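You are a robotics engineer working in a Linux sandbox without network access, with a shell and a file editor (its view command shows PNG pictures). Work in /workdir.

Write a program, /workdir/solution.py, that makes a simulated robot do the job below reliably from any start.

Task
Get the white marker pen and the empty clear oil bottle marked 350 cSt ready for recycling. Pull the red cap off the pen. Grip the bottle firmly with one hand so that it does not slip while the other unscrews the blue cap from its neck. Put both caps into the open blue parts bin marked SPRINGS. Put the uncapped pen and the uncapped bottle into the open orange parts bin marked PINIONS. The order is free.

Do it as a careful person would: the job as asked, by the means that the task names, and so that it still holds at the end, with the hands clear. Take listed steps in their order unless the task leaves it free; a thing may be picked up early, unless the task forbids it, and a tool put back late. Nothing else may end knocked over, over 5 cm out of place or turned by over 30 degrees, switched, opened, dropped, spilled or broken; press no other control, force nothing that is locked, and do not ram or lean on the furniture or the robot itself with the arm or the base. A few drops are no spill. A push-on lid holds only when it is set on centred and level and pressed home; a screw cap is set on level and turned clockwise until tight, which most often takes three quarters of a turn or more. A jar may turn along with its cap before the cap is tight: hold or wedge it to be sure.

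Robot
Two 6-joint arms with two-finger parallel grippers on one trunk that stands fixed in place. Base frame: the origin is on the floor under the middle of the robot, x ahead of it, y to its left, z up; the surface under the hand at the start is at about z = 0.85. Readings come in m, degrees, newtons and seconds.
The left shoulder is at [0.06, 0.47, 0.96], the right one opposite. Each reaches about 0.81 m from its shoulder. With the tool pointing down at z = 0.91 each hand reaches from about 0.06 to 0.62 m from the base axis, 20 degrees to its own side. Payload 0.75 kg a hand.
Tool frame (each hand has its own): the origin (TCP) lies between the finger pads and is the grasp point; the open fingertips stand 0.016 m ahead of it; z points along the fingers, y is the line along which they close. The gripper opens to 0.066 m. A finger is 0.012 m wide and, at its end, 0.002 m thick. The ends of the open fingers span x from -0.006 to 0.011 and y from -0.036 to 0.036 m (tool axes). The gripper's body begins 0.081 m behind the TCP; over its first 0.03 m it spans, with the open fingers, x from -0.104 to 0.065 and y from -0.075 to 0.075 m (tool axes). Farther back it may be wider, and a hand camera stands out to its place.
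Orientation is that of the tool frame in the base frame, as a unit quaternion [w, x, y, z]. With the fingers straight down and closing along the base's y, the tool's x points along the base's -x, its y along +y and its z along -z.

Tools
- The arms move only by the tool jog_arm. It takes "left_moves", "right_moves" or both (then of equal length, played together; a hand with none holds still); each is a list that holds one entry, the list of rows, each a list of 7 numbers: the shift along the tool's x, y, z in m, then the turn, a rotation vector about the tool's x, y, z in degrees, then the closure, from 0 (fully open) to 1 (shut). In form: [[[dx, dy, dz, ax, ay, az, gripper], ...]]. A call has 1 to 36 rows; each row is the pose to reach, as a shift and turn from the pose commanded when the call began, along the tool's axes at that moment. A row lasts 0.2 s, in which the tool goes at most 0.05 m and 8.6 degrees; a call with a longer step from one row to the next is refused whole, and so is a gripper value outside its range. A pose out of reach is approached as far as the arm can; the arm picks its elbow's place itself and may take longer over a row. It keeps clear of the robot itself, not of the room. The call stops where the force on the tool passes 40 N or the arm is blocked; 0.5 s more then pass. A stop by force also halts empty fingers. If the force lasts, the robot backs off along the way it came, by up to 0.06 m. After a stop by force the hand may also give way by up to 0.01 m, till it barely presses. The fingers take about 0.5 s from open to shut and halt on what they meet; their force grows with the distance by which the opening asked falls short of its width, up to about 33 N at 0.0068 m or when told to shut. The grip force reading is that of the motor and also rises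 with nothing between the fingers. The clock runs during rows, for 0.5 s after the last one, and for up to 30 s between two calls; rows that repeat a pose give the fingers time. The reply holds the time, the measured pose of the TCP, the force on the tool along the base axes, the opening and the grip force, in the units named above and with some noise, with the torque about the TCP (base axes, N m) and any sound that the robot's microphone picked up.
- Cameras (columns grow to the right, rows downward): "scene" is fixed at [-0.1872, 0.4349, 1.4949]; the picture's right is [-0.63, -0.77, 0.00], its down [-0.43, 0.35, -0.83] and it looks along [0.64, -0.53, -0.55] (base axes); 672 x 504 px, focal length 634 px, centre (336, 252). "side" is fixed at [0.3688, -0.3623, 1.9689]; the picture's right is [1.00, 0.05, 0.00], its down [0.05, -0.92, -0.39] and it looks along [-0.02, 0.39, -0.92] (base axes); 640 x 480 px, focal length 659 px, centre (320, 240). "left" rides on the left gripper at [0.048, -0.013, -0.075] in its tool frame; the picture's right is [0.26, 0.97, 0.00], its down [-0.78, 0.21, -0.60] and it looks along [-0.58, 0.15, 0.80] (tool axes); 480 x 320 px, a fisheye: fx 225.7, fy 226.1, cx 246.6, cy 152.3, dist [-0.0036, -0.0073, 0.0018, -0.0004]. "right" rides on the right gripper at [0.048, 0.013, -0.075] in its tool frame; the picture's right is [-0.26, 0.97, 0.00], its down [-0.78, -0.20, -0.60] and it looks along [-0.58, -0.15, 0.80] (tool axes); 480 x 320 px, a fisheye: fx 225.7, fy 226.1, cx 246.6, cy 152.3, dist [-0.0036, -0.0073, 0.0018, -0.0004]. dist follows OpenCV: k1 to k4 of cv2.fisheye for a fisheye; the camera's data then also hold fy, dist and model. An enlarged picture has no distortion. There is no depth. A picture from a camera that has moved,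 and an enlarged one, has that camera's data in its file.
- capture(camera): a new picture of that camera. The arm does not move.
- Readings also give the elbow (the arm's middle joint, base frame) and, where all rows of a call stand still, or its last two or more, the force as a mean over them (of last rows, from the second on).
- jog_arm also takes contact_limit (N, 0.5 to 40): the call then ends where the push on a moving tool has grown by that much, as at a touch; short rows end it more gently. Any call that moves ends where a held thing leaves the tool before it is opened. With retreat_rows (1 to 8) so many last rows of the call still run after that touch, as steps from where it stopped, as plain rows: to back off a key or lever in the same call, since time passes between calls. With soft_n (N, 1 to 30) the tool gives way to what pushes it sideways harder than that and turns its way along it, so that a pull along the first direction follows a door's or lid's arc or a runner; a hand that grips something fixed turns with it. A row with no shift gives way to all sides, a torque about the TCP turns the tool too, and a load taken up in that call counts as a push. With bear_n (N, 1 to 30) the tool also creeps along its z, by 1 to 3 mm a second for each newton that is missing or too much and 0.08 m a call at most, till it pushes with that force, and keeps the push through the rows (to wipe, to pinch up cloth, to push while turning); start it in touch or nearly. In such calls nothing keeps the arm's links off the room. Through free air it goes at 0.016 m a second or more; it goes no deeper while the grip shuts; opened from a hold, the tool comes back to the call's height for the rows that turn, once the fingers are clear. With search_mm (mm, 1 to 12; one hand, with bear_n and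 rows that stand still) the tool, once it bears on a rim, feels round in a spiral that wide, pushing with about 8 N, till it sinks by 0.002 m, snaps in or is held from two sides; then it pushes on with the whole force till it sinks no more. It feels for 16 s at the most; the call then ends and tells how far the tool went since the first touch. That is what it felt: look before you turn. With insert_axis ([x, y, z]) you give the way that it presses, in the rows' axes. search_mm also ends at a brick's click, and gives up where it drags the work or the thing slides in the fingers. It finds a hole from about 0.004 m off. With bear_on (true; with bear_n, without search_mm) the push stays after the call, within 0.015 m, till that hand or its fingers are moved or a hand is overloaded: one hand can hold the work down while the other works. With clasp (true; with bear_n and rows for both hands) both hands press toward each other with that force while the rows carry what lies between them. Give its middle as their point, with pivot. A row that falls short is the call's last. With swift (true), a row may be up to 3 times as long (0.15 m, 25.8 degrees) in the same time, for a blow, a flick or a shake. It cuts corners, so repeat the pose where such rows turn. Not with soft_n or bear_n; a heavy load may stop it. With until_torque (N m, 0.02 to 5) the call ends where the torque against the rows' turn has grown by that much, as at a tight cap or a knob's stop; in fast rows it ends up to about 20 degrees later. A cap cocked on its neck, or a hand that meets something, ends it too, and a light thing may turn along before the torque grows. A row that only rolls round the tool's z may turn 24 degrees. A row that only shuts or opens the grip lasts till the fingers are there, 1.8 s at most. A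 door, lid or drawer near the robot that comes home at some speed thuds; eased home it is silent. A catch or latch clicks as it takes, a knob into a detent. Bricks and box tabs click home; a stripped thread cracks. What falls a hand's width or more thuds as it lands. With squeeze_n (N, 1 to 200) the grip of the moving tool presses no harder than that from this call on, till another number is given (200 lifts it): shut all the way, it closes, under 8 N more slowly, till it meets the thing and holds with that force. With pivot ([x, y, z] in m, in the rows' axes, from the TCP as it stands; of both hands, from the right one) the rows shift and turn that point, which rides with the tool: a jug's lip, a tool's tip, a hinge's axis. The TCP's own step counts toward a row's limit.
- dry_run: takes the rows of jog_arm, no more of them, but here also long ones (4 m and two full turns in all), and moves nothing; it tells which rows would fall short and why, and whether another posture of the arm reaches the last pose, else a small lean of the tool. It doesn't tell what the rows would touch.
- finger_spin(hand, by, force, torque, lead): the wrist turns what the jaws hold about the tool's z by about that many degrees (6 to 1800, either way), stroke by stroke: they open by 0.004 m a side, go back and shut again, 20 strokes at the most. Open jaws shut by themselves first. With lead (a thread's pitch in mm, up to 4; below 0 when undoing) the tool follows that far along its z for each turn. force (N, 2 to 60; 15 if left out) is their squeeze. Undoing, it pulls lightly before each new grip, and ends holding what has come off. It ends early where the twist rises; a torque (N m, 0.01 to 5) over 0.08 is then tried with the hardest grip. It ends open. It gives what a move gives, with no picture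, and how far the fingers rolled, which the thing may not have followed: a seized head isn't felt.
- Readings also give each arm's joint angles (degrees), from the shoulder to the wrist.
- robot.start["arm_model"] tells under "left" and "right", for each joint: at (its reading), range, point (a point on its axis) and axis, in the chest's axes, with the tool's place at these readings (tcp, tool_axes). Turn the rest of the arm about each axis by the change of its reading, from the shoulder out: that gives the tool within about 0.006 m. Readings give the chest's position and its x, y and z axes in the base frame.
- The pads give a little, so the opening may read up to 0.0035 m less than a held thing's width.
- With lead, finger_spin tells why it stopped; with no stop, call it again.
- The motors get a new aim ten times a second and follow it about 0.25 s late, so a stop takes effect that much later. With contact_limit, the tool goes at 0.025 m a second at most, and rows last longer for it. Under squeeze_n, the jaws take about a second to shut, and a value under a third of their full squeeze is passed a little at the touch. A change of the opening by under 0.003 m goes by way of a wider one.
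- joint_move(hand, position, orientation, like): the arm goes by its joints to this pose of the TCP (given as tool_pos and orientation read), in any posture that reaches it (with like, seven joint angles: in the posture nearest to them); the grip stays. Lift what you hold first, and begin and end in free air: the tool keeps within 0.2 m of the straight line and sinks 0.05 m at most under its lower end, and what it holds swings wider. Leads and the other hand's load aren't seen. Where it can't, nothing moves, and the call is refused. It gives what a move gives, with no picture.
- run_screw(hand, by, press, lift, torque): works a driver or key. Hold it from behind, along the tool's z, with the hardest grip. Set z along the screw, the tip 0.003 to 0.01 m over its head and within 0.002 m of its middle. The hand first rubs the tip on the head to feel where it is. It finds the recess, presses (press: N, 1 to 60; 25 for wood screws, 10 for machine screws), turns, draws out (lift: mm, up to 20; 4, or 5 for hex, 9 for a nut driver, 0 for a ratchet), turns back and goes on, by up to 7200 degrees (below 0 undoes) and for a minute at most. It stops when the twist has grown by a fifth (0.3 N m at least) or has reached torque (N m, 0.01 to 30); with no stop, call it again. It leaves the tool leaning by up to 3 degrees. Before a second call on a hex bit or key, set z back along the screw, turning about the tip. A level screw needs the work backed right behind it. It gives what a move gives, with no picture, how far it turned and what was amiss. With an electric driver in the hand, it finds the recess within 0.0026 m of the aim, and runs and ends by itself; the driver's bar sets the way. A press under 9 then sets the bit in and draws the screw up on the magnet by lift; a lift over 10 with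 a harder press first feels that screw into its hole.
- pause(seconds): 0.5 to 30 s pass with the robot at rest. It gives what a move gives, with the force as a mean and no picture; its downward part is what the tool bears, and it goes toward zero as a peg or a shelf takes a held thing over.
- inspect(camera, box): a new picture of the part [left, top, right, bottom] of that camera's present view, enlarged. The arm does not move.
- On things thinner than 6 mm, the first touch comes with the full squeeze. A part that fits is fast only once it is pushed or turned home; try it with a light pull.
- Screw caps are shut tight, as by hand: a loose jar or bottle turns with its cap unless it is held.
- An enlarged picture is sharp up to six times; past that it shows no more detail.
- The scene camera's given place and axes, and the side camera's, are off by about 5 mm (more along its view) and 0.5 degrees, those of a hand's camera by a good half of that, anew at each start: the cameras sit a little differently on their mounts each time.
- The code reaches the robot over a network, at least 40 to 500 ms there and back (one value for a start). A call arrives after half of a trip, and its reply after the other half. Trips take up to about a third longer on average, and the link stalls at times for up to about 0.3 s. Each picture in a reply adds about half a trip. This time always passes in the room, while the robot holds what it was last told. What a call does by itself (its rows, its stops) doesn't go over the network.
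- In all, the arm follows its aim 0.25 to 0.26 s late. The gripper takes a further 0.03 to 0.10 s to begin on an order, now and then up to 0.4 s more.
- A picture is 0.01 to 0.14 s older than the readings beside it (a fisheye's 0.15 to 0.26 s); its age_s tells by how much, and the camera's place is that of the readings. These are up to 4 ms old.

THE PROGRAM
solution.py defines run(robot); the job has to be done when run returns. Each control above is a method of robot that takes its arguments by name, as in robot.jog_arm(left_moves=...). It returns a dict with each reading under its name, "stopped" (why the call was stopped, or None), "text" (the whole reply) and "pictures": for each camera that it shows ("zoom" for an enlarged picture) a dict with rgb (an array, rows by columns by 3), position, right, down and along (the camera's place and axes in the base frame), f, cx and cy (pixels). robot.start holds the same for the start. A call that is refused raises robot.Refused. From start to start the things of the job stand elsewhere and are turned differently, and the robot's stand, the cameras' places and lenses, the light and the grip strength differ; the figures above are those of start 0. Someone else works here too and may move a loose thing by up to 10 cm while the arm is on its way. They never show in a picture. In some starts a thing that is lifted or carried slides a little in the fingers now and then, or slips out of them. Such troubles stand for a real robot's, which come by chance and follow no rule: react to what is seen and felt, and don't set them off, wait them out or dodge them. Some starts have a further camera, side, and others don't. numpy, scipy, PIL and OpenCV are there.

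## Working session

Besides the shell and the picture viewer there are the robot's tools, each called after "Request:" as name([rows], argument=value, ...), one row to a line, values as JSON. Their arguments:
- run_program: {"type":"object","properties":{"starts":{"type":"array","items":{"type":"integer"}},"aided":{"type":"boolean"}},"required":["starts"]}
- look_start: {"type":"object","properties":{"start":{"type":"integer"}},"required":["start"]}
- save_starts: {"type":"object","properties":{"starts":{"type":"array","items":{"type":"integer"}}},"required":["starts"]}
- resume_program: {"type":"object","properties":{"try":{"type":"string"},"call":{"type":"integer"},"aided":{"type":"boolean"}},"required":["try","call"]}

Start 0 reads:
clock: 0.0
left_tool_pos: [0.2891, 0.2054, 1.1185]
left_orientation: [-0.003, 0.0, 1.0, 0.004]
left_ft_force: [-0.2, -0.6, 0.0]
left_ft_torque: [0.05, 0.01, 0.04]
left_gripper_width: 0.066
left_grasp_force: 0.2
left_joint angles: [49.1, -0.4, 0.0, 79.3, 0.0, 101.7, 49.1]
left_elbow: [0.098, 0.4271, 1.2601]
right_tool_pos: [0.3668, -0.6682, 1.0733]
right_orientation: [-0.017, 0.001, 1.0, 0.011]
right_ft_force: [-1.1, 0.4, -1.5]
right_ft_torque: [-0.04, -0.07, -0.01]
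right_gripper_width: 0.066
right_grasp_force: 0.1
right_joint angles: [-32.8, 2.7, 0.0, 84.2, 0.0, 95.3, -32.8]
right_elbow: [0.122, -0.5101, 1.2571]
chest position: [0.0003, 0.0, 0.9601]
chest axes: [[1.0, -0.0002, 0.0], [0.0002, 1.0, 0.0], [0.0, 0.0, 1.0]]
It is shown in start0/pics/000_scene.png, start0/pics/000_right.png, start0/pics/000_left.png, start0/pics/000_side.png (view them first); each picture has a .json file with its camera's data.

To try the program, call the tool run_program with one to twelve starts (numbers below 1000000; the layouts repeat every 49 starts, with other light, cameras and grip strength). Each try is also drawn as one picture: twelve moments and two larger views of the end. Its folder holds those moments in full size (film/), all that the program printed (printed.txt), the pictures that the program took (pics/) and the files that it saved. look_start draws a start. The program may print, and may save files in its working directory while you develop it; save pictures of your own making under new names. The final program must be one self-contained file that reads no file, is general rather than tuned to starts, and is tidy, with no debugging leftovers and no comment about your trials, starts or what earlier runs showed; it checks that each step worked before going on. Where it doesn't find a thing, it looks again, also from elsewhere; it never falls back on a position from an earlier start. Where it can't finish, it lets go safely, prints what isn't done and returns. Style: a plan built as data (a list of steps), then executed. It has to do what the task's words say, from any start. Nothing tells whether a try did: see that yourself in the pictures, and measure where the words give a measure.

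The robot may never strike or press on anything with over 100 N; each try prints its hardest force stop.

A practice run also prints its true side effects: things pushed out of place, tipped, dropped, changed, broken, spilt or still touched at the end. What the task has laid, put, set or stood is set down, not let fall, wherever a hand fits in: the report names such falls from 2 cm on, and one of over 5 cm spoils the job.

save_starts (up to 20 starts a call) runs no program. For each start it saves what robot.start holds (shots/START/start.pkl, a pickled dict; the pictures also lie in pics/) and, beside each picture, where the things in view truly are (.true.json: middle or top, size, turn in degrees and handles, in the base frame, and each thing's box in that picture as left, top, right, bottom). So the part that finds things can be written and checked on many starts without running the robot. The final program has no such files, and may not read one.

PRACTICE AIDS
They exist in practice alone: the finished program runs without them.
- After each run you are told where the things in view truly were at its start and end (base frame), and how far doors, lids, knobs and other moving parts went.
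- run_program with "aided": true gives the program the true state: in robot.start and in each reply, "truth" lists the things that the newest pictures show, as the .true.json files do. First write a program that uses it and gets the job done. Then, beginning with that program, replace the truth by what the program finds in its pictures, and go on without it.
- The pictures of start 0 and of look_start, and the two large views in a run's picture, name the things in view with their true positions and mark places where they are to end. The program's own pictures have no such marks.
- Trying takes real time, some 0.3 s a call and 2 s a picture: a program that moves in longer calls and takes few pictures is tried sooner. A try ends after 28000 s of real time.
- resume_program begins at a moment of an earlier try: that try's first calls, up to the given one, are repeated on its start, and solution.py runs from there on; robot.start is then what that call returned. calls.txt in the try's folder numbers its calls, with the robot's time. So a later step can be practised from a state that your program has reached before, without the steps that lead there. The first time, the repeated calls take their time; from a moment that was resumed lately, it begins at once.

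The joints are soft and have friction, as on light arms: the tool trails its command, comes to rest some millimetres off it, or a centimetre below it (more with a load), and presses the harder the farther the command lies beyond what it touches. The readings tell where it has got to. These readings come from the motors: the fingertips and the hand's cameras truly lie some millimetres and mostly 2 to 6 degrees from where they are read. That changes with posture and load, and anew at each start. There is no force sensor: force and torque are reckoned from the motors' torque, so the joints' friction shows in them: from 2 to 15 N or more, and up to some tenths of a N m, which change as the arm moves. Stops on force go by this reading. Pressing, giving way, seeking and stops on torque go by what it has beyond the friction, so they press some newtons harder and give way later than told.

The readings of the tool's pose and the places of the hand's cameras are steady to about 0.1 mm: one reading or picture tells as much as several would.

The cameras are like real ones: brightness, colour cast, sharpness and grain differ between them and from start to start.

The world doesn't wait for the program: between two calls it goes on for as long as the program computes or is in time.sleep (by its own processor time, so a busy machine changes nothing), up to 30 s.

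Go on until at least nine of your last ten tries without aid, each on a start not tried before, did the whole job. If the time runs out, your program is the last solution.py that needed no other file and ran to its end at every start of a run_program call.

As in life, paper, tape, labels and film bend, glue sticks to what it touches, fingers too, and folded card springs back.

```bash
cd /workdir; ls -laR . | head -50; cat start0/pics/*.json; nproc; free -g; python3 -c "import sys, numpy, scipy, cv2, PIL; print(sys.version, numpy.__version__, scipy.__version__, cv2.__version__, PIL.__version__)"; pip list 2>/dev/null
```

```text
.:
total 16
drwxr-xr-x  4 agent agent 4096 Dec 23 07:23 .
drwxr-xr-x 22 root  root  4096 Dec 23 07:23 ..
drwxr-xr-x  2 agent agent 4096 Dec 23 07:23 pics
drwxr-xr-x  3 agent agent 4096 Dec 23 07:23 start0

./pics:
total 8
drwxr-xr-x 2 agent agent 4096 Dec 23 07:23 .
drwxr-xr-x 4 agent agent 4096 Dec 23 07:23 ..

./start0:
total 12
drwxr-xr-x 3 agent agent 4096 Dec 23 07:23 .
drwxr-xr-x 4 agent agent 4096 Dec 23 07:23 ..
drwxr-xr-x 2 agent agent 4096 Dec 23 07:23 pics

./start0/pics:
total 1564
drwxr-xr-x 2 agent agent   4096 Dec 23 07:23 .
drwxr-xr-x 3 agent agent   4096 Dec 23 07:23 ..
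-rw-r--r-- 1 agent agent    270 Jan  1  1970 000_left.json
-rw-r--r-- 1 agent agent 252756 Jan  1  1970 000_left.png
-rw-r--r-- 1 agent agent    272 Jan  1  1970 000_right.json
-rw-r--r-- 1 agent agent 218866 Jan  1  1970 000_right.png
-rw-r--r-- 1 agent agent    200 Jan  1  1970 000_scene.json
-rw-r--r-- 1 agent agent 583636 Jan  1  1970 000_scene.png
-rw-r--r-- 1 agent agent    196 Jan  1  1970 000_side.json
-rw-r--r-- 1 agent agent 515087 Jan  1  1970 000_side.png
{"position": [0.241, 0.1922, 1.1936], "right": [-0.2554, 0.9667, 0.0094], "down": [0.7792, 0.2, 0.594], "along": [0.5723, 0.159, -0.8044], "f": 225.7, "cx": 246.6, "cy": 152.3, "fy": 226.1, "dist": [-0.0036, -0.0073, 0.0018, -0.0004], "model": "fisheye", "age_s": 0.189}{"position": [0.322, -0.6551, 1.1501], "right": [0.2587, 0.9658, 0.0124], "down": [0.794, -0.22, 0.5666], "along": [0.55, -0.1368, -0.8238], "f": 225.7, "cx": 246.6, "cy": 152.3, "fy": 226.1, "dist": [-0.0036, -0.0073, 0.0018, -0.0004], "model": "fisheye", "age_s": 0.202}{"position": [-0.1872, 0.4349, 1.4949], "right": [-0.6347, -0.7728, 0.0], "down": [-0.4282, 0.3517, -0.8324], "along": [0.6433, -0.5283, -0.5542], "f": 634.5, "cx": 336.0, "cy": 252.0, "age_s": 0.054}{"position": [0.3688, -0.3623, 1.9689], "right": [0.9985, 0.054, 0.0], "down": [0.0498, -0.9201, -0.3884], "along": [-0.021, 0.3878, -0.9215], "f": 659.4, "cx": 320.0, "cy": 240.0, "age_s": 0.084}2
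               total        used        free      shared  buff/cache   available
Mem:               3           0           3           0           0           3
Swap:              0           0           0
3.13.15 (main, Aug  5 2026, 12:25:43) [GCC 15.3.0] 2.3.5 1.16.1 4.12.0 12.3.0
```

View /workdir/start0/pics/000_scene.png

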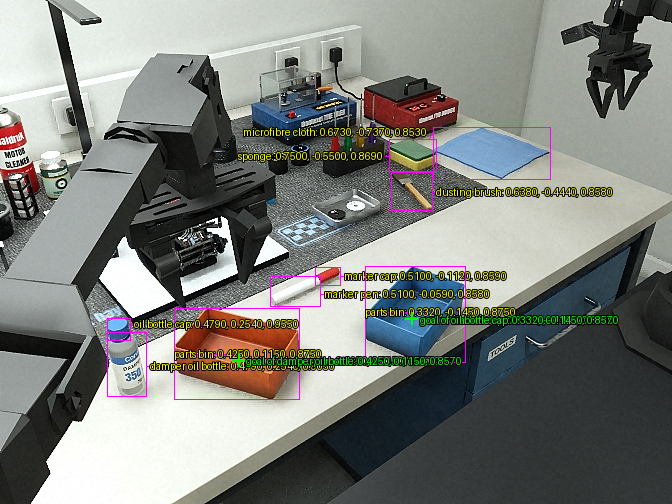

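View /workdir/start0/pics/000_side.png

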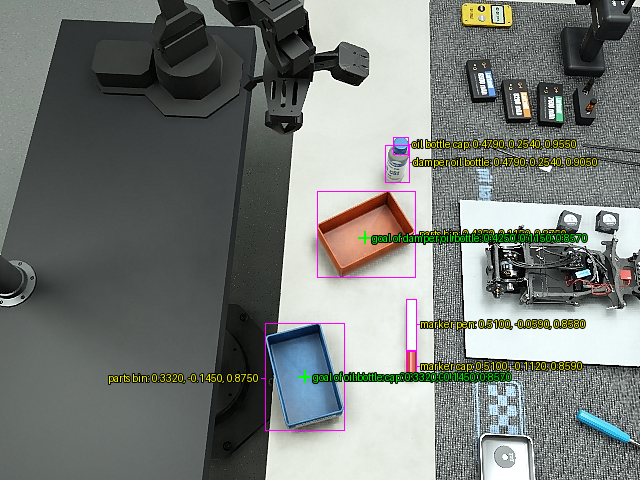

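View /workdir/start0/pics/000_left.png

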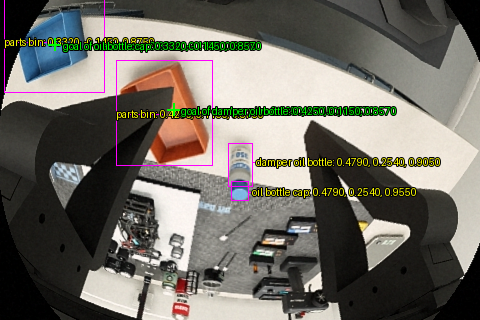

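View /workdir/start0/pics/000_right.png

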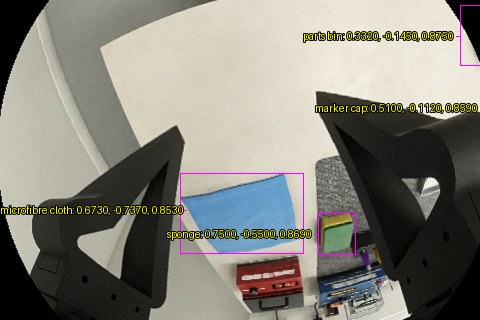

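Request:
save_starts(starts=[0,1,2,3,4,5,6,7,8,9,10,11,12,13,14,15,16,17,18,19])

```text
shots/0: start.pkl, pics/000_scene.true.json, pics/000_right.true.json, pics/000_left.true.json, pics/000_side.true.json
shots/1: start.pkl, pics/000_scene.true.json, pics/000_right.true.json, pics/000_left.true.json, pics/000_side.true.json
shots/2: start.pkl, pics/000_scene.true.json, pics/000_right.true.json, pics/000_left.true.json, pics/000_side.true.json
shots/3: start.pkl, pics/000_scene.true.json, pics/000_right.true.json, pics/000_left.true.json, pics/000_side.true.json
shots/4: start.pkl, pics/000_scene.true.json, pics/000_right.true.json, pics/000_left.true.json, pics/000_side.true.json
shots/5: start.pkl, pics/000_scene.true.json, pics/000_right.true.json, pics/000_left.true.json, pics/000_side.true.json
shots/6: start.pkl, pics/000_scene.true.json, pics/000_right.true.json, pics/000_left.true.json, pics/000_side.true.json
shots/7: start.pkl, pics/000_scene.true.json, pics/000_right.true.json, pics/000_left.true.json, pics/000_side.true.json
shots/8: start.pkl, pics/000_scene.true.json, pics/000_right.true.json, pics/000_left.true.json, pics/000_side.true.json
shots/9: start.pkl, pics/000_scene.true.json, pics/000_right.true.json, pics/000_left.true.json, pics/000_side.true.json
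shots/10: start.pkl, pics/000_scene.true.json, pics/000_right.true.json, pics/000_left.true.json, pics/000_side.true.json
shots/11: start.pkl, pics/000_scene.true.json, pics/000_right.true.json, pics/000_left.true.json, pics/000_side.true.json
shots/12: start.pkl, pics/000_scene.true.json, pics/000_right.true.json, pics/000_left.true.json, pics/000_side.true.json
shots/13: start.pkl, pics/000_scene.true.json, pics/000_right.true.json, pics/000_left.true.json, pics/000_side.true.json
shots/14: start.pkl, pics/000_scene.true.json, pics/000_right.true.json, pics/000_left.true.json, pics/000_side.true.json
shots/15: start.pkl, pics/000_scene.true.json, pics/000_right.true.json, pics/000_left.true.json, pics/000_side.true.json
shots/16: start.pkl, pics/000_scene.true.json, pics/000_right.true.json, pics/000_left.true.json, pics/000_side.true.json
shots/17: start.pkl, pics/000_scene.true.json, pics/000_right.true.json, pics/000_left.true.json, pics/000_side.true.json
shots/18: start.pkl, pics/000_scene.true.json, pics/000_right.true.json, pics/000_left.true.json, pics/000_side.true.json
shots/19: start.pkl, pics/000_scene.true.json, pics/000_right.true.json, pics/000_left.true.json, pics/000_side.true.json
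```

```bash
cd /workdir; ls -R shots/0; cat shots/0/pics/000_scene.true.json; echo; python3 -c "
import pickle
s=pickle.load(open('shots/0/start.pkl','rb'))
for k,v in s.items():
    if k=='pictures':
        for c,p in v.items(): print(c,{a:(b if a!='rgb' else b.shape) for a,b in p.items()})
    else: print(k,':',v)
"
```

```text
shots/0:
pics
start.pkl

shots/0/pics:
000_left.json
000_left.png
000_left.true.json
000_right.json
000_right.png
000_right.true.json
000_scene.json
000_scene.png
000_scene.true.json
000_side.json
000_side.png
000_side.true.json
{"time_s": 0.0, "things": [{"name": "marker pen", "centre": [0.51, -0.059, 0.858], "size": [0.017, 0.017, 0.118], "yaw": 0.0, "tilt": 90, "foot_top_z": [0.848, 0.869], "box": [270, 276, 320, 306]}, {"name": "marker cap", "centre": [0.51, -0.112, 0.859], "size": [0.017, 0.017, 0.044], "yaw": 0.0, "tilt": 90, "foot_top_z": [0.848, 0.869], "box": [315, 267, 340, 285]}, {"name": "parts bin", "centre": [0.332, -0.145, 0.875], "size": [0.095, 0.15, 0.05], "yaw": 18.0, "tilt": 0, "foot_top_z": [0.85, 0.9], "box": [365, 266, 465, 362]}, {"name": "parts bin", "centre": [0.425, 0.115, 0.875], "size": [0.095, 0.15, 0.05], "yaw": 121.0, "tilt": 0, "foot_top_z": [0.85, 0.9], "box": [174, 308, 299, 399]}, {"name": "damper oil bottle", "centre": [0.479, 0.254, 0.905], "size": [0.037, 0.037, 0.11], "yaw": -52.0, "tilt": 0, "foot_top_z": [0.85, 0.96], "box": [107, 332, 146, 396]}, {"name": "oil bottle cap", "centre": [0.479, 0.254, 0.955], "size": [0.026, 0.026, 0.016], "yaw": -52.0, "tilt": 0, "foot_top_z": [0.947, 0.963], "box": [107, 318, 130, 340]}, {"name": "microfibre cloth", "centre": [0.673, -0.737, 0.853], "corners": [[0.776, -0.827, 0.856], [0.761, -0.63, 0.853], [0.563, -0.644, 0.853], [0.578, -0.841, 0.853]], "top_z": 0.856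, "own_corners": [[0.563, -0.644, 0.853], [0.578, -0.841, 0.853], [0.776, -0.827, 0.856], [0.761, -0.63, 0.853]], "lies_open": 1.0, "box": [433, 127, 550, 179]}, {"name": "dusting brush", "centre": [0.638, -0.444, 0.858], "size": [0.162, 0.027, 0.01], "yaw": -20.0, "tilt": 0, "foot_top_z": [0.853, 0.863], "box": [391, 172, 432, 210]}, {"name": "sponge", "centre": [0.75, -0.55, 0.869], "corners": [[0.795, -0.58, 0.882], [0.795, -0.52, 0.856], [0.705, -0.52, 0.856], [0.705, -0.58, 0.856]], "top_z": 0.885, "box": [389, 139, 436, 171]}]}
stopped : None
text : clock: 0.0
left_tool_pos: [0.2891, 0.2054, 1.1185]
left_orientation: [-0.003, 0.0, 1.0, 0.004]
left_ft_force: [-0.2, -0.6, 0.0]
left_ft_torque: [0.05, 0.01, 0.04]
left_gripper_width: 0.066
left_grasp_force: 0.2
left_joint angles: [49.1, -0.4, 0.0, 79.3, 0.0, 101.7, 49.1]
left_elbow: [0.098, 0.4271, 1.2601]
right_tool_pos: [0.3668, -0.6682, 1.0733]
right_orientation: [-0.017, 0.001, 1.0, 0.011]
right_ft_force: [-1.1, 0.4, -1.5]
right_ft_torque: [-0.04, -0.07, -0.01]
right_gripper_width: 0.066
right_grasp_force: 0.1
right_joint angles: [-32.8, 2.7, 0.0, 84.2, 0.0, 95.3, -32.8]
right_elbow: [0.122, -0.5101, 1.2571]
chest position: [0.0003, 0.0, 0.9601]
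chest axes: [[1.0, -0.0002, 0.0], [0.0002, 1.0, 0.0], [0.0, 0.0, 1.0]]
clock : 0.0
left_tool_pos : [0.2891, 0.2054, 1.1185]
left_orientation : [-0.003, 0.0, 1.0, 0.004]
left_ft_force : [-0.2, -0.6, 0.0]
left_ft_torque : [0.05, 0.01, 0.04]
left_gripper_width : 0.066
left_grasp_force : 0.2
left_joint angles : [49.1, -0.4, 0.0, 79.3, 0.0, 101.7, 49.1]
left_elbow : [0.098, 0.4271, 1.2601]
right_tool_pos : [0.3668, -0.6682, 1.0733]
right_orientation : [-0.017, 0.001, 1.0, 0.011]
right_ft_force : [-1.1, 0.4, -1.5]
right_ft_torque : [-0.04, -0.07, -0.01]
right_gripper_width : 0.066
right_grasp_force : 0.1
right_joint angles : [-32.8, 2.7, 0.0, 84.2, 0.0, 95.3, -32.8]
right_elbow : [0.122, -0.5101, 1.2571]
chest position : [0.0003, 0.0, 0.9601]
chest axes : [[1.0, -0.0002, 0.0], [0.0002, 1.0, 0.0], [0.0, 0.0, 1.0]]
scene {'position': array([-0.1872,  0.4349,  1.4949]), 'right': array([-0.6347, -0.7728,  0.    ]), 'down': array([-0.4282,  0.3517, -0.8324]), 'along': array([ 0.6433, -0.5283, -0.5542]), 'f': 634.5, 'cx': 336.0, 'cy': 252.0, 'age_s': 0.054, 'rgb': (504, 672, 3)}
right {'position': array([ 0.322 , -0.6551,  1.1501]), 'right': array([0.2587, 0.9658, 0.0124]), 'down': array([ 0.794 , -0.22  ,  0.5666]), 'along': array([ 0.55  , -0.1368, -0.8238]), 'f': 225.7, 'cx': 246.6, 'cy': 152.3, 'fy': 226.1, 'dist': array([-0.0036, -0.0073,  0.0018, -0.0004]), 'model': 'fisheye', 'age_s': 0.202, 'rgb': (320, 480, 3)}
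left {'position': array([0.241 , 0.1922, 1.1936]), 'right': array([-0.2554,  0.9667,  0.0094]), 'down': array([0.7792, 0.2   , 0.594 ]), 'along': array([ 0.5723,  0.159 , -0.8044]), 'f': 225.7, 'cx': 246.6, 'cy': 152.3, 'fy': 226.1, 'dist': array([-0.0036, -0.0073,  0.0018, -0.0004]), 'model': 'fisheye', 'age_s': 0.189, 'rgb': (320, 480, 3)}
side {'position': array([ 0.3688, -0.3623,  1.9689]), 'right': array([0.9985, 0.054 , 0.    ]), 'down': array([ 0.0498, -0.9201, -0.3884]), 'along': array([-0.021 ,  0.3878, -0.9215]), 'f': 659.4, 'cx': 320.0, 'cy': 240.0, 'age_s': 0.084, 'rgb': (480, 640, 3)}
arm_model : {'left': {'at': [49.13, -0.4, 0.0, 79.29, 0.0, 101.68, 49.12], 'range': [[-175.0, 175.0], [-104.0, 70.0], [0.0, 0.0], [2.0, 178.0], [-175.0, 175.0], [-105.0, 126.0], [-175.0, 175.0]], 'point': [[0.06, 0.47, -0.048], [0.06, 0.47, 0.0], [0.06, 0.47, 0.0], [0.0976, 0.4265, 0.3004], [0.226, 0.2781, 0.3389], [0.2902, 0.2039, 0.3582], [0.2895, 0.2047, 0.2535]], 'axis': [[0.0, 0.0, -1.0], [0.7562, 0.6543, 0.0], [0.0, 0.0, 0.0], [0.7562, 0.6543, 0.0], [-0.6421, 0.742, -0.1927], [0.7562, 0.6543, 0.0], [0.0065, -0.0076, 1.0]], 'slides': [False, False, False, False, False, False, False], 'tcp': [0.289, 0.2054, 0.1585], 'tool_axes': [[-1.0, -0.0006, 0.0057], [-0.0006, 1.0, 0.0076], [-0.0057, 0.0076, -1.0]]}, 'right': {'at': [-32.82, 2.68, 0.0, 84.23, -0.04, 95.34, -32.8], 'range': [[-175.0, 175.0], [-104.0, 70.0], [0.0, 0.0], [2.0, 178.0], [-175.0, 175.0], [-105.0, 126.0], [-175.0, 175.0]], 'point': [[0.06, -0.47, -0.0481], [0.06, -0.47, 0.0], [0.06, -0.47, 0.0], [0.1218, -0.5098, 0.2969], [0.2896, -0.6181, 0.3076], [0.3736, -0.6722, 0.313], [0.3701, -0.67, 0.2083]], 'axis': [[0.0, 0.0, 1.0], [0.5419, 0.8404, 0.0], [0.0, 0.0, 0.0], [0.5419, 0.8404, 0.0], [0.8392, -0.5412, 0.0538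], [0.542, 0.8404, -0.0006], [-0.0334, 0.0208, -0.9992]], 'slides': [False, False, False, False, False, False, False], 'tcp': [0.367, -0.668, 0.1134], 'tool_axes': [[-0.9995, 0.0007, 0.0326], [0.0014, 0.9998, 0.0207], [-0.0326, 0.0208, -0.9993]]}}
```

Request:
save_starts(starts=[20,21,22,23,24,25,26,27,28,29,30,31,32,33,34,35,36,37,38,39])

```text
shots/20: start.pkl, pics/000_scene.true.json, pics/000_right.true.json, pics/000_left.true.json, pics/000_side.true.json
shots/21: start.pkl, pics/000_scene.true.json, pics/000_right.true.json, pics/000_left.true.json, pics/000_side.true.json
shots/22: start.pkl, pics/000_scene.true.json, pics/000_right.true.json, pics/000_left.true.json, pics/000_side.true.json
shots/23: start.pkl, pics/000_scene.true.json, pics/000_right.true.json, pics/000_left.true.json, pics/000_side.true.json
shots/24: start.pkl, pics/000_scene.true.json, pics/000_right.true.json, pics/000_left.true.json, pics/000_side.true.json
shots/25: start.pkl, pics/000_scene.true.json, pics/000_right.true.json, pics/000_left.true.json, pics/000_side.true.json
shots/26: start.pkl, pics/000_scene.true.json, pics/000_right.true.json, pics/000_left.true.json, pics/000_side.true.json
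shots/27: start.pkl, pics/000_scene.true.json, pics/000_right.true.json, pics/000_left.true.json, pics/000_side.true.json
shots/28: start.pkl, pics/000_scene.true.json, pics/000_right.true.json, pics/000_left.true.json, pics/000_side.true.json
shots/29: start.pkl, pics/000_scene.true.json, pics/000_right.true.json, pics/000_left.true.json, pics/000_side.true.json
shots/30: start.pkl, pics/000_scene.true.json, pics/000_right.true.json, pics/000_left.true.json, pics/000_side.true.json
shots/31: start.pkl, pics/000_scene.true.json, pics/000_right.true.json, pics/000_left.true.json, pics/000_side.true.json
shots/32: start.pkl, pics/000_scene.true.json, pics/000_right.true.json, pics/000_left.true.json, pics/000_side.true.json
shots/33: start.pkl, pics/000_scene.true.json, pics/000_right.true.json, pics/000_left.true.json, pics/000_side.true.json
shots/34: start.pkl, pics/000_scene.true.json, pics/000_right.true.json, pics/000_left.true.json, pics/000_side.true.json
shots/35: start.pkl, pics/000_scene.true.json, pics/000_right.true.json, pics/000_left.true.json, pics/000_side.true.json
shots/36: start.pkl, pics/000_scene.true.json, pics/000_right.true.json, pics/000_left.true.json, pics/000_side.true.json
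shots/37: start.pkl, pics/000_scene.true.json, pics/000_right.true.json, pics/000_left.true.json, pics/000_side.true.json
shots/38: start.pkl, pics/000_scene.true.json, pics/000_right.true.json, pics/000_left.true.json, pics/000_side.true.json
shots/39: start.pkl, pics/000_scene.true.json, pics/000_right.true.json, pics/000_left.true.json, pics/000_side.true.json
```

Request:
save_starts(starts=[40,41,42,43,44,45,46,47,48])

```text
shots/40: start.pkl, pics/000_scene.true.json, pics/000_right.true.json, pics/000_left.true.json, pics/000_side.true.json
shots/41: start.pkl, pics/000_scene.true.json, pics/000_right.true.json, pics/000_left.true.json, pics/000_side.true.json
shots/42: start.pkl, pics/000_scene.true.json, pics/000_right.true.json, pics/000_left.true.json, pics/000_side.true.json
shots/43: start.pkl, pics/000_scene.true.json, pics/000_right.true.json, pics/000_left.true.json, pics/000_side.true.json
shots/44: start.pkl, pics/000_scene.true.json, pics/000_right.true.json, pics/000_left.true.json, pics/000_side.true.json
shots/45: start.pkl, pics/000_scene.true.json, pics/000_right.true.json, pics/000_left.true.json, pics/000_side.true.json
shots/46: start.pkl, pics/000_scene.true.json, pics/000_right.true.json, pics/000_left.true.json, pics/000_side.true.json
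shots/47: start.pkl, pics/000_scene.true.json, pics/000_right.true.json, pics/000_left.true.json, pics/000_side.true.json
shots/48: start.pkl, pics/000_scene.true.json, pics/000_right.true.json, pics/000_left.true.json, pics/000_side.true.json
```

```bash
cd /workdir; cat > survey.py <<'E'
import pickle,json,glob,numpy as np
for i in range(49):
    s=pickle.load(open(f'shots/{i}/start.pkl','rb'))
    th={}
    for f in glob.glob(f'shots/{i}/pics/*.true.json'):
        for t in json.load(open(f))['things']:
            th[(t['name'],tuple(t['centre']))]=t
    o=f"{i:2d} "
    for n in ['marker pen','marker cap','damper oil bottle','parts bin']:
        for k,t in th.items():
            if k[0]==n: o+=f"{n.split()[-1][:3]}({t['centre'][0]:.3f},{t['centre'][1]:.3f},{t['centre'][2]:.3f},{t['yaw']:.0f}) "
    print(o, 'side' in s['pictures'])
    if i<14: print('     ',s['left_tool_pos'],s['right_tool_pos'],s['pictures']['scene']['position'],s['pictures']['scene']['f'],s['chest position'], set(k[0] for k in th)-{'marker pen','marker cap','damper oil bottle','parts bin','oil bottle cap'})
E
python3 survey.py
```

```text
 0 pen(0.510,-0.059,0.858,0) cap(0.510,-0.112,0.859,0) bot(0.479,0.254,0.905,-52) bin(0.332,-0.145,0.875,18) bin(0.425,0.115,0.875,121)  True
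      [0.2891, 0.2054, 1.1185] [0.3668, -0.6682, 1.0733] [-0.1872  0.4349  1.4949] 634.5 [0.0003, 0.0, 0.9601] {'dusting brush', 'microfibre cloth', 'sponge'}
 1 pen(0.460,-0.009,0.858,0) cap(0.460,-0.062,0.859,0) bot(0.454,0.301,0.905,-93) bin(0.342,-0.003,0.875,71) bin(0.305,0.192,0.875,17)  True
      [0.3127, 0.2779, 1.1491] [0.3004, -0.4701, 1.1579] [ 1.0106 -0.0386  1.5492] 507.4 [-0.0001, 0.0, 0.96] {'dusting brush', 'pinion gear', 'wheel hub', 'rear axle'}
 2 pen(0.460,-0.059,0.858,0) cap(0.460,-0.112,0.859,0) bot(0.447,0.108,0.905,-47) bin(0.339,-0.152,0.875,79) bin(0.320,0.192,0.875,88)  True
      [0.3121, 0.1678, 1.0863] [0.2786, -0.0809, 1.0855] [ 0.902  -0.0477  1.4555] 616.3 [0.0001, -0.0, 0.9601] {'pinion gear', 'plus battery lead', 'rear axle', 'wheel hub', 'spur gear', 'car stand', 'model car chassis', 'parts tray', 'minus battery lead', 'cleaning swab'}
 3 pen(0.460,-0.059,0.858,0) cap(0.460,-0.112,0.859,0) bot(0.444,0.141,0.905,-46) bin(0.298,-0.121,0.875,31) bin(0.297,0.189,0.875,161)  True
      [0.3702, 0.2619, 1.0864] [0.2751, -0.0917, 1.0854] [0.8171 0.0723 1.5709] 622.3 [0.0001, 0.0001, 0.96] {'gear grease lid', 'plus battery lead', 'battery pack', 'rear axle', 'wheel hub', 'car stand', 'model car chassis', 'minus battery lead', 'cleaning swab'}
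 4 pen(0.460,-0.009,0.858,0) cap(0.460,-0.062,0.859,0) bot(0.384,0.312,0.905,-33) bin(0.342,-0.042,0.875,-111) bin(0.297,0.170,0.875,12)  True
      [0.3628, 0.3, 1.087] [0.2897, -0.0215, 1.0848] [ 0.6769 -0.0955  1.6683] 570.1 [-0.0001, 0.0001, 0.96] {'pinion gear', 'plus battery lead', 'battery pack', 'rear axle', 'wheel hub', 'spur gear', 'model car chassis', 'minus battery lead', 'cleaning swab'}
 5 pen(0.510,-0.059,0.858,0) cap(0.510,-0.112,0.859,0) bot(0.386,0.246,0.905,147) bin(0.349,-0.176,0.875,-72) bin(0.399,0.105,0.875,-35)  True
      [0.3479, 0.2323, 1.0866] [0.2787, -0.0797, 1.0855] [ 0.7343 -0.3379  1.5843] 556.3 [0.0, 0.0, 0.96] {'battery pack', 'rear axle', 'plus battery plug', 'wheel hub', 'pinion gear', 'cleaning swab'}
 6 pen(0.510,-0.059,0.858,0) cap(0.510,-0.112,0.859,0) bot(0.445,0.246,0.905,-77) bin(0.397,-0.125,0.875,-80) bin(0.389,0.038,0.875,83)  True
      [0.3079, 0.1761, 1.1111] [0.3624, -0.6741, 1.0747] [ 0.8856 -0.3564  1.7863] 485.6 [-0.0001, 0.0001, 0.96] {'dusting brush', 'rear axle', 'microfibre cloth', 'wheel hub', 'pinion gear'}
 7 pen(0.460,-0.009,0.858,0) cap(0.460,-0.062,0.859,0) bot(0.483,0.138,0.905,-98) bin(0.313,-0.057,0.875,41) bin(0.326,0.181,0.875,-171)  True
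      [0.2867, 0.2083, 1.126] [0.2826, -0.0642, 1.1099] [ 0.8626 -0.0517  1.4941] 597.2 [-0.0001, 0.0, 0.9601] {'rear axle', 'wheel hub', 'spur gear', 'pinion gear', 'parts tray'}
 8 pen(0.460,-0.059,0.858,0) cap(0.460,-0.112,0.859,0) bot(0.353,0.142,0.905,-170) bin(0.345,-0.050,0.875,-82) bin(0.304,0.266,0.875,-99)  True
      [0.3013, 0.1861, 1.0871] [0.2814, -0.0694, 1.0856] [ 0.3647 -0.5217  1.5485] 565.2 [0.0, -0.0001, 0.96] {'pinion gear', 'wheel hub', 'rear axle', 'spur gear'}
 9 pen(0.460,-0.009,0.858,0) cap(0.460,-0.062,0.859,0) bot(0.460,0.305,0.905,-123) bin(0.345,0.078,0.875,152) bin(0.322,0.281,0.875,75)  True
      [0.2985, 0.293, 1.157] [0.2891, -0.0231, 1.0846] [0.9232 0.0319 1.4639] 631.6 [0.0001, -0.0001, 0.9602] {'rear axle', 'wheel hub', 'spur gear', 'pinion gear', 'parts tray'}
10 pen(0.460,-0.059,0.858,0) cap(0.460,-0.112,0.859,0) bot(0.420,0.138,0.905,125) bin(0.296,-0.173,0.875,87) bin(0.282,0.171,0.875,-175)  True
      [0.3105, 0.1714, 1.1302] [0.2777, -0.0844, 1.0858] [-0.0625  0.3818  1.6344] 642.1 [0.0001, 0.0001, 0.96] {'rear axle', 'wheel hub', 'spur gear', 'pinion gear', 'parts tray'}
11 pen(0.460,-0.059,0.858,0) cap(0.460,-0.112,0.859,0) bot(0.468,0.313,0.905,122) bin(0.321,-0.097,0.875,-22) bin(0.347,0.135,0.875,-99)  True
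      [0.3436, 0.2392, 1.0868] [0.2894, -0.0279, 1.0873] [ 0.8157 -0.7347  1.6388] 692.4 [-0.0001, 0.0001, 0.9599] {'pinion gear', 'plus battery lead', 'battery pack', 'rear axle', 'wheel hub', 'car stand', 'model car chassis', 'minus battery lead', 'cleaning swab'}
12 pen(0.460,-0.009,0.858,0) cap(0.460,-0.062,0.859,0) bot(0.347,0.347,0.905,172) bin(0.358,-0.150,0.875,177) bin(0.288,0.031,0.875,157)  True
      [0.2842, 0.2125, 1.1372] [0.3003, -0.4699, 1.1585] [ 0.525  -0.7065  1.5819] 678.3 [0.0, -0.0, 0.9598] {'dusting brush', 'pinion gear', 'wheel hub', 'rear axle'}
13 pen(0.460,-0.109,0.858,0) cap(0.460,-0.162,0.859,0) bot(0.392,0.264,0.905,153) bin(0.299,-0.181,0.875,-150) bin(0.434,0.128,0.877,-57)  True
      [0.3329, 0.2533, 1.0874] [0.2837, -0.0614, 1.0854] [ 0.728  -0.2309  1.6533] 568.6 [-0.0, 0.0001, 0.9599] {'battery pack', 'rear axle', 'plus battery plug', 'wheel hub', 'pinion gear', 'cleaning swab'}
14 pen(0.510,-0.109,0.858,0) cap(0.510,-0.162,0.859,0) bot(0.512,0.121,0.905,-162) bin(0.406,-0.143,0.875,-161) bin(0.386,0.093,0.875,-157)  True
15 pen(0.460,-0.159,0.858,0) cap(0.460,-0.212,0.859,0) bot(0.416,0.124,0.905,-170) bin(0.324,-0.189,0.875,-161) bin(0.351,-0.009,0.875,-89)  True
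16 pen(0.460,-0.059,0.858,0) cap(0.460,-0.112,0.859,0) bot(0.482,0.102,0.905,-93) bin(0.358,-0.124,0.875,-88) bin(0.360,0.202,0.875,-115)  True
17 pen(0.510,-0.059,0.858,0) cap(0.510,-0.112,0.859,0) bot(0.477,0.311,0.905,-164) bin(0.345,-0.100,0.875,-125) bin(0.452,0.126,0.875,-91)  True
18 pen(0.460,-0.009,0.858,0) cap(0.460,-0.062,0.859,0) bot(0.482,0.403,0.905,58) bin(0.296,-0.095,0.875,-95) bin(0.334,0.077,0.875,97)  True
19 pen(0.460,-0.109,0.858,0) cap(0.460,-0.162,0.859,0) bot(0.414,0.262,0.905,-73) bin(0.367,-0.176,0.875,178) bin(0.302,0.060,0.875,58)  True
20 pen(0.510,-0.059,0.858,0) cap(0.510,-0.112,0.859,0) bot(0.506,0.286,0.905,-162) bin(0.417,-0.093,0.875,10) bin(0.446,0.102,0.875,-115)  True
21 pen(0.460,-0.109,0.858,0) cap(0.460,-0.162,0.859,0) bot(0.479,0.246,0.905,90) bin(0.304,-0.107,0.875,-147) bin(0.361,0.188,0.875,164)  True
22 pen(0.460,-0.009,0.858,0) cap(0.460,-0.062,0.859,0) bot(0.415,0.243,0.905,155) bin(0.338,-0.026,0.875,-155) bin(0.277,0.214,0.875,-16)  True
23 pen(0.460,-0.009,0.858,0) cap(0.460,-0.062,0.859,0) bot(0.414,0.180,0.905,-126) bin(0.311,0.036,0.875,169) bin(0.284,0.255,0.875,155)  True
24 pen(0.460,-0.109,0.858,0) cap(0.460,-0.162,0.859,0) bot(0.431,0.272,0.905,-50) bin(0.348,-0.192,0.875,-119) bin(0.298,0.116,0.875,135)  True
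25 pen(0.510,-0.059,0.858,0) cap(0.510,-0.112,0.859,0) bot(0.454,0.107,0.905,143) bin(0.359,-0.113,0.875,-142) bin(0.326,0.133,0.875,167)  True
26 pen(0.460,-0.059,0.858,0) cap(0.460,-0.112,0.859,0) bot(0.444,0.256,0.905,-56) bin(0.292,-0.179,0.875,-19) bin(0.330,0.187,0.875,161)  True
27 pen(0.460,-0.109,0.858,0) cap(0.460,-0.162,0.859,0) bot(0.370,0.220,0.905,130) bin(0.287,-0.200,0.875,-170) bin(0.335,0.085,0.875,-23)  True
28 pen(0.510,-0.009,0.858,0) cap(0.510,-0.062,0.859,0) bot(0.518,0.214,0.905,-148) bin(0.361,-0.041,0.875,-171) bin(0.373,0.250,0.875,56)  True
29 pen(0.460,-0.059,0.858,0) cap(0.460,-0.112,0.859,0) bot(0.353,0.266,0.905,-143) bin(0.359,-0.130,0.875,-3) bin(0.291,0.051,0.875,163)  True
30 pen(0.460,-0.059,0.858,0) cap(0.460,-0.112,0.859,0) bot(0.474,0.102,0.905,-135) bin(0.339,-0.183,0.875,94) bin(0.356,0.163,0.875,15)  True
31 pen(0.510,-0.059,0.858,0) cap(0.510,-0.112,0.859,0) bot(0.511,0.282,0.905,-175) bin(0.370,-0.098,0.875,-88) bin(0.393,0.093,0.875,-91)  True
32 pen(0.460,-0.109,0.858,0) cap(0.460,-0.162,0.859,0) bot(0.329,0.151,0.905,-101) bin(0.283,-0.249,0.875,24) bin(0.374,0.024,0.875,-80)  True
33 pen(0.510,-0.059,0.858,0) cap(0.510,-0.112,0.859,0) bot(0.473,0.089,0.905,-116) bin(0.360,-0.073,0.875,-159) bin(0.384,0.272,0.875,-172)  True
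34 pen(0.460,-0.059,0.858,0) cap(0.460,-0.112,0.859,0) bot(0.413,0.337,0.905,153) bin(0.305,-0.075,0.875,-109) bin(0.288,0.167,0.875,172)  True
35 pen(0.460,-0.009,0.858,0) cap(0.460,-0.062,0.859,0) bot(0.402,0.240,0.905,150) bin(0.347,-0.142,0.875,-150) bin(0.285,0.063,0.875,-157)  True
36 pen(0.510,-0.059,0.858,0) cap(0.510,-0.112,0.859,0) bot(0.517,0.098,0.905,168) bin(0.403,-0.162,0.875,-19) bin(0.378,0.093,0.875,87)  True
37 pen(0.460,-0.059,0.858,0) cap(0.460,-0.112,0.859,0) bot(0.460,0.171,0.905,-153) bin(0.272,-0.154,0.875,-173) bin(0.321,0.093,0.875,66)  True
38 pen(0.460,-0.059,0.858,0) cap(0.460,-0.112,0.859,0) bot(0.432,0.284,0.905,-145) bin(0.334,-0.104,0.875,-84) bin(0.347,0.158,0.875,3)  True
39 pen(0.460,-0.059,0.858,0) cap(0.460,-0.112,0.859,0) bot(0.470,0.076,0.905,-173) bin(0.343,-0.134,0.875,-84) bin(0.343,0.234,0.875,149)  True
40 pen(0.460,-0.109,0.858,0) cap(0.460,-0.162,0.859,0) bot(0.365,0.206,0.905,163) bin(0.352,-0.223,0.875,-167) bin(0.377,0.078,0.875,-133)  True
41 pen(0.460,-0.109,0.858,0) cap(0.460,-0.162,0.859,0) bot(0.442,0.229,0.905,44) bin(0.336,-0.150,0.875,-69) bin(0.292,0.084,0.875,-176)  True
42 pen(0.460,-0.059,0.858,0) cap(0.460,-0.112,0.859,0) bot(0.374,0.222,0.905,-70) bin(0.346,0.004,0.875,139) bin(0.288,0.198,0.875,1)  True
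43 pen(0.510,-0.059,0.858,0) cap(0.510,-0.112,0.859,0) bot(0.429,0.299,0.905,-19) bin(0.375,-0.077,0.875,70) bin(0.425,0.123,0.875,-103)  True
44 pen(0.460,-0.009,0.858,0) cap(0.460,-0.062,0.859,0) bot(0.446,0.172,0.905,-31) bin(0.310,0.009,0.875,-96) bin(0.293,0.296,0.875,-80)  True
45 pen(0.460,-0.059,0.858,0) cap(0.460,-0.112,0.859,0) bot(0.469,0.288,0.905,94) bin(0.336,-0.134,0.875,-170) bin(0.368,0.111,0.875,170)  True
46 pen(0.460,-0.059,0.858,0) cap(0.460,-0.112,0.859,0) bot(0.474,0.295,0.905,134) bin(0.337,-0.125,0.875,161) bin(0.407,0.167,0.875,-176)  True
47 pen(0.460,-0.109,0.858,0) cap(0.460,-0.162,0.859,0) bot(0.475,0.140,0.905,-88) bin(0.293,-0.123,0.875,-11) bin(0.324,0.128,0.875,-57)  True
48 pen(0.460,-0.109,0.858,0) cap(0.460,-0.162,0.859,0) bot(0.418,0.206,0.905,0) bin(0.326,-0.178,0.875,80) bin(0.350,0.048,0.875,94)  True
```

```bash
cd /workdir; cat > mont.py <<'E'
import pickle,sys,numpy as np,cv2
def mont(ims,cols,w=None):
    h=max(i.shape[0] for i in ims); w=max(i.shape[1] for i in ims)
    rows=(len(ims)+cols-1)//cols
    M=np.zeros((rows*h,cols*w,3),np.uint8)
    for k,i in enumerate(ims):
        M[k//cols*h:k//cols*h+i.shape[0],k%cols*w:k%cols*w+i.shape[1]]=i
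    return M
if __name__=='__main__':
    cam=sys.argv[1]; ids=[int(a) for a in sys.argv[2:]]
    ims=[]
    for i in ids:
        s=pickle.load(open(f'shots/{i}/start.pkl','rb'))
        im=s['pictures'][cam]['rgb'][:,:,::-1].copy()
        cv2.putText(im,str(i),(5,25),0,0.9,(0,255,255),2)
        ims.append(im)
    cv2.imwrite('/tmp/m.png',mont(ims,3))
E
python3 mont.py scene 1 2 3 4 5 6; cp /tmp/m.png /tmp/m1.png;  python3 mont.py side 1 2 3 4 5 6
python3 - <<'E'
import pickle
for i in range(49):
    s=pickle.load(open(f'/workdir/shots/{i}/start.pkl','rb'))
    p=s['pictures']
    print(i,p['scene']['position'].round(2),p['scene']['rgb'].shape[:2],p['side']['position'].round(2),p['side']['rgb'].shape[:2],s['left_tool_pos'],s['right_tool_pos'],p['left'].get('model'),p['left']['f'])
E
```

```text
0 [-0.19  0.43  1.49] (504, 672) [ 0.37 -0.36  1.97] (480, 640) [0.2891, 0.2054, 1.1185] [0.3668, -0.6682, 1.0733] fisheye 225.7
1 [ 1.01 -0.04  1.55] (504, 672) [ 0.07 -0.16  1.91] (480, 640) [0.3127, 0.2779, 1.1491] [0.3004, -0.4701, 1.1579] fisheye 225.7
2 [ 0.9  -0.05  1.46] (504, 672) [ 0.56 -0.19  2.09] (480, 640) [0.3121, 0.1678, 1.0863] [0.2786, -0.0809, 1.0855] fisheye 225.7
3 [0.82 0.07 1.57] (504, 672) [0.09 0.13 1.79] (480, 640) [0.3702, 0.2619, 1.0864] [0.2751, -0.0917, 1.0854] fisheye 225.7
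4 [ 0.68 -0.1   1.67] (504, 672) [ 0.26 -0.2   2.13] (480, 640) [0.3628, 0.3, 1.087] [0.2897, -0.0215, 1.0848] fisheye 225.7
5 [ 0.73 -0.34  1.58] (504, 672) [ 0.23 -0.39  2.08] (480, 640) [0.3479, 0.2323, 1.0866] [0.2787, -0.0797, 1.0855] fisheye 225.7
6 [ 0.89 -0.36  1.79] (504, 672) [ 0.3  -0.36  1.97] (480, 640) [0.3079, 0.1761, 1.1111] [0.3624, -0.6741, 1.0747] fisheye 225.7
7 [ 0.86 -0.05  1.49] (504, 672) [0.38 0.17 1.77] (480, 640) [0.2867, 0.2083, 1.126] [0.2826, -0.0642, 1.1099] fisheye 225.7
8 [ 0.36 -0.52  1.55] (504, 672) [0.55 0.13 1.79] (480, 640) [0.3013, 0.1861, 1.0871] [0.2814, -0.0694, 1.0856] fisheye 225.7
9 [0.92 0.03 1.46] (504, 672) [ 0.24 -0.13  1.77] (480, 640) [0.2985, 0.293, 1.157] [0.2891, -0.0231, 1.0846] fisheye 225.7
10 [-0.06  0.38  1.63] (504, 672) [ 0.46 -0.13  1.77] (480, 640) [0.3105, 0.1714, 1.1302] [0.2777, -0.0844, 1.0858] fisheye 225.7
11 [ 0.82 -0.73  1.64] (504, 672) [0.34 0.24 1.81] (480, 640) [0.3436, 0.2392, 1.0868] [0.2894, -0.0279, 1.0873] fisheye 225.7
12 [ 0.52 -0.71  1.58] (504, 672) [-0.06 -0.07  1.87] (480, 640) [0.2842, 0.2125, 1.1372] [0.3003, -0.4699, 1.1585] fisheye 225.7
13 [ 0.73 -0.23  1.65] (504, 672) [ 0.32 -0.24  2.13] (480, 640) [0.3329, 0.2533, 1.0874] [0.2837, -0.0614, 1.0854] fisheye 225.7
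14 [ 0.9  -0.25  1.48] (504, 672) [0.28 0.11 1.78] (480, 640) [0.2601, 0.1282, 1.0858] [0.2623, -0.124, 1.0867] fisheye 225.7
15 [0.8  0.24 1.5 ] (504, 672) [ 0.46 -0.22  1.76] (480, 640) [0.2677, 0.1128, 1.0867] [0.2691, -0.1086, 1.1196] fisheye 225.7
16 [ 0.86 -0.21  1.47] (504, 672) [0.47 0.25 1.75] (480, 640) [0.3132, 0.1653, 1.0862] [0.2817, -0.0679, 1.0852] fisheye 225.7
17 [ 0.97 -0.15  1.45] (504, 672) [ 0.46 -0.1   1.78] (480, 640) [0.3471, 0.2329, 1.0866] [0.2822, -0.0678, 1.1098] fisheye 225.7
18 [-0.28  0.63  1.99] (504, 672) [ 0.33 -0.31  1.93] (480, 640) [0.3026, 0.3401, 1.172] [0.3005, -0.4708, 1.1585] fisheye 225.7
19 [ 0.57 -0.54  1.52] (504, 672) [0.38 0.05 2.18] (480, 640) [0.3102, 0.1715, 1.1283] [0.2819, -0.07, 1.086] fisheye 225.7
20 [ 0.73 -0.85  1.61] (504, 672) [ 0.05 -0.19  1.95] (480, 640) [0.3405, 0.2436, 1.0871] [0.372, -0.6589, 1.0727] fisheye 225.7
21 [ 0.75 -0.17  1.64] (504, 672) [ 0.08 -0.1   1.77] (480, 640) [0.2939, 0.1978, 1.1346] [0.2774, -0.0842, 1.0862] fisheye 225.7
22 [ 0.78 -0.12  1.74] (504, 672) [0.12 0.02 1.9 ] (480, 640) [0.4017, 0.326, 1.0863] [0.3007, -0.4701, 1.1577] fisheye 225.7
23 [-0.08  0.42  1.68] (504, 672) [0.4  0.22 2.16] (480, 640) [0.3884, 0.3314, 1.0866] [0.2893, -0.0229, 1.0848] fisheye 225.7
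24 [ 0.58 -0.45  1.63] (504, 672) [ 0.49 -0.    2.18] (480, 640) [0.2971, 0.193, 1.0864] [0.2748, -0.0905, 1.0855] fisheye 225.7
25 [ 0.64 -0.3   1.65] (504, 672) [ 0.11 -0.25  2.11] (480, 640) [0.3083, 0.1756, 1.1363] [0.2691, -0.1073, 1.0857] fisheye 225.7
26 [ 0.71 -0.52  1.44] (504, 672) [ 0.28 -0.2   1.8 ] (480, 640) [0.3314, 0.2554, 1.087] [0.2888, -0.0289, 1.0844] fisheye 225.7
27 [0.93 0.05 1.42] (504, 672) [ 0.47 -0.1   1.77] (480, 640) [0.2632, 0.1224, 1.0862] [0.2825, -0.0662, 1.0855] fisheye 225.7
28 [ 0.59 -0.46  1.49] (504, 672) [0.4  0.15 1.8 ] (480, 640) [0.3035, 0.1834, 1.0862] [0.2812, -0.0717, 1.0849] fisheye 225.7
29 [ 0.81 -0.25  1.5 ] (504, 672) [ 0.33 -0.03  1.81] (480, 640) [0.2827, 0.2143, 1.1421] [0.2804, -0.0753, 1.0855] fisheye 225.7
30 [ 0.66 -0.49  1.48] (504, 672) [0.24 0.08 2.14] (480, 640) [0.2656, 0.1169, 1.0862] [0.2769, -0.0862, 1.0865] fisheye 225.7
31 [0.96 0.26 1.46] (504, 672) [ 0.45 -0.11  1.79] (480, 640) [0.2772, 0.2212, 1.1375] [0.2854, -0.0501, 1.0848] fisheye 225.7
32 [ 0.72 -0.24  1.67] (504, 672) [0.31 0.09 2.16] (480, 640) [0.2707, 0.1046, 1.0863] [0.2696, -0.1069, 1.119] fisheye 225.7
33 [ 0.74 -0.46  1.44] (504, 672) [0.4  0.2  1.83] (480, 640) [0.3064, 0.178, 1.0864] [0.2778, -0.0841, 1.0854] fisheye 225.7
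34 [ 0.93 -0.2   1.62] (504, 672) [ 0.37 -0.32  1.9 ] (480, 640) [0.2774, 0.2202, 1.1568] [0.3009, -0.4696, 1.1577] fisheye 225.7
35 [-0.15  0.38  1.61] (504, 672) [ 0.37 -0.3   2.12] (480, 640) [0.339, 0.2459, 1.1079] [0.278, -0.0822, 1.113] fisheye 225.7
36 [ 0.79 -0.24  1.58] (504, 672) [ 0.2  -0.27  1.73] (480, 640) [0.3146, 0.163, 1.0865] [0.2686, -0.1089, 1.0862] fisheye 225.7
37 [ 0.89 -0.24  1.44] (504, 672) [ 0.33 -0.2   1.78] (480, 640) [0.3044, 0.1816, 1.0864] [0.2846, -0.0587, 1.1053] fisheye 225.7
38 [ 0.78 -0.72  1.67] (504, 672) [ 0.14 -0.11  1.78] (480, 640) [0.2833, 0.213, 1.1471] [0.2896, -0.0216, 1.0846] fisheye 225.7
39 [ 0.35 -0.38  1.67] (504, 672) [0.39 0.35 1.75] (480, 640) [0.2679, 0.1116, 1.0862] [0.2717, -0.1021, 1.1195] fisheye 225.7
40 [ 1.02 -0.49  1.78] (504, 672) [0.4  0.08 1.8 ] (480, 640) [0.2671, 0.1138, 1.1138] [0.2819, -0.0678, 1.0856] fisheye 225.7
41 [ 0.73 -0.12  1.66] (504, 672) [ 0.29 -0.2   2.16] (480, 640) [0.2641, 0.121, 1.0859] [0.2815, -0.0702, 1.0855] fisheye 225.7
42 [ 0.68 -0.33  1.58] (504, 672) [ 0.5  -0.    2.15] (480, 640) [0.3456, 0.2358, 1.0866] [0.29, -0.0163, 1.0846] fisheye 225.7
43 [ 0.71 -0.88  1.54] (504, 672) [ 0.59 -0.42  1.92] (480, 640) [0.2799, 0.2176, 1.1478] [0.3794, -0.6457, 1.0721] fisheye 225.7
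44 [0.87 0.23 1.51] (504, 672) [0.12 0.19 1.81] (480, 640) [0.3207, 0.269, 1.1125] [0.282, -0.0677, 1.0852] fisheye 225.7
45 [0.88 0.19 1.56] (504, 672) [ 0.23 -0.2   1.78] (480, 640) [0.2979, 0.1929, 1.0868] [0.2875, -0.039, 1.085] fisheye 225.7
46 [ 0.7  -0.49  1.45] (504, 672) [ 0.16 -0.15  1.77] (480, 640) [0.3438, 0.2392, 1.0868] [0.2889, -0.0294, 1.0855] fisheye 225.7
47 [0.5  0.62 1.43] (504, 672) [ 0.39 -0.25  1.76] (480, 640) [0.263, 0.1231, 1.0863] [0.262, -0.124, 1.1308] fisheye 225.7
48 [ 0.2  -0.91  1.67] (504, 672) [ 0.35 -0.11  1.79] (480, 640) [0.2642, 0.1205, 1.0864] [0.2786, -0.0791, 1.0854] fisheye 225.7
```

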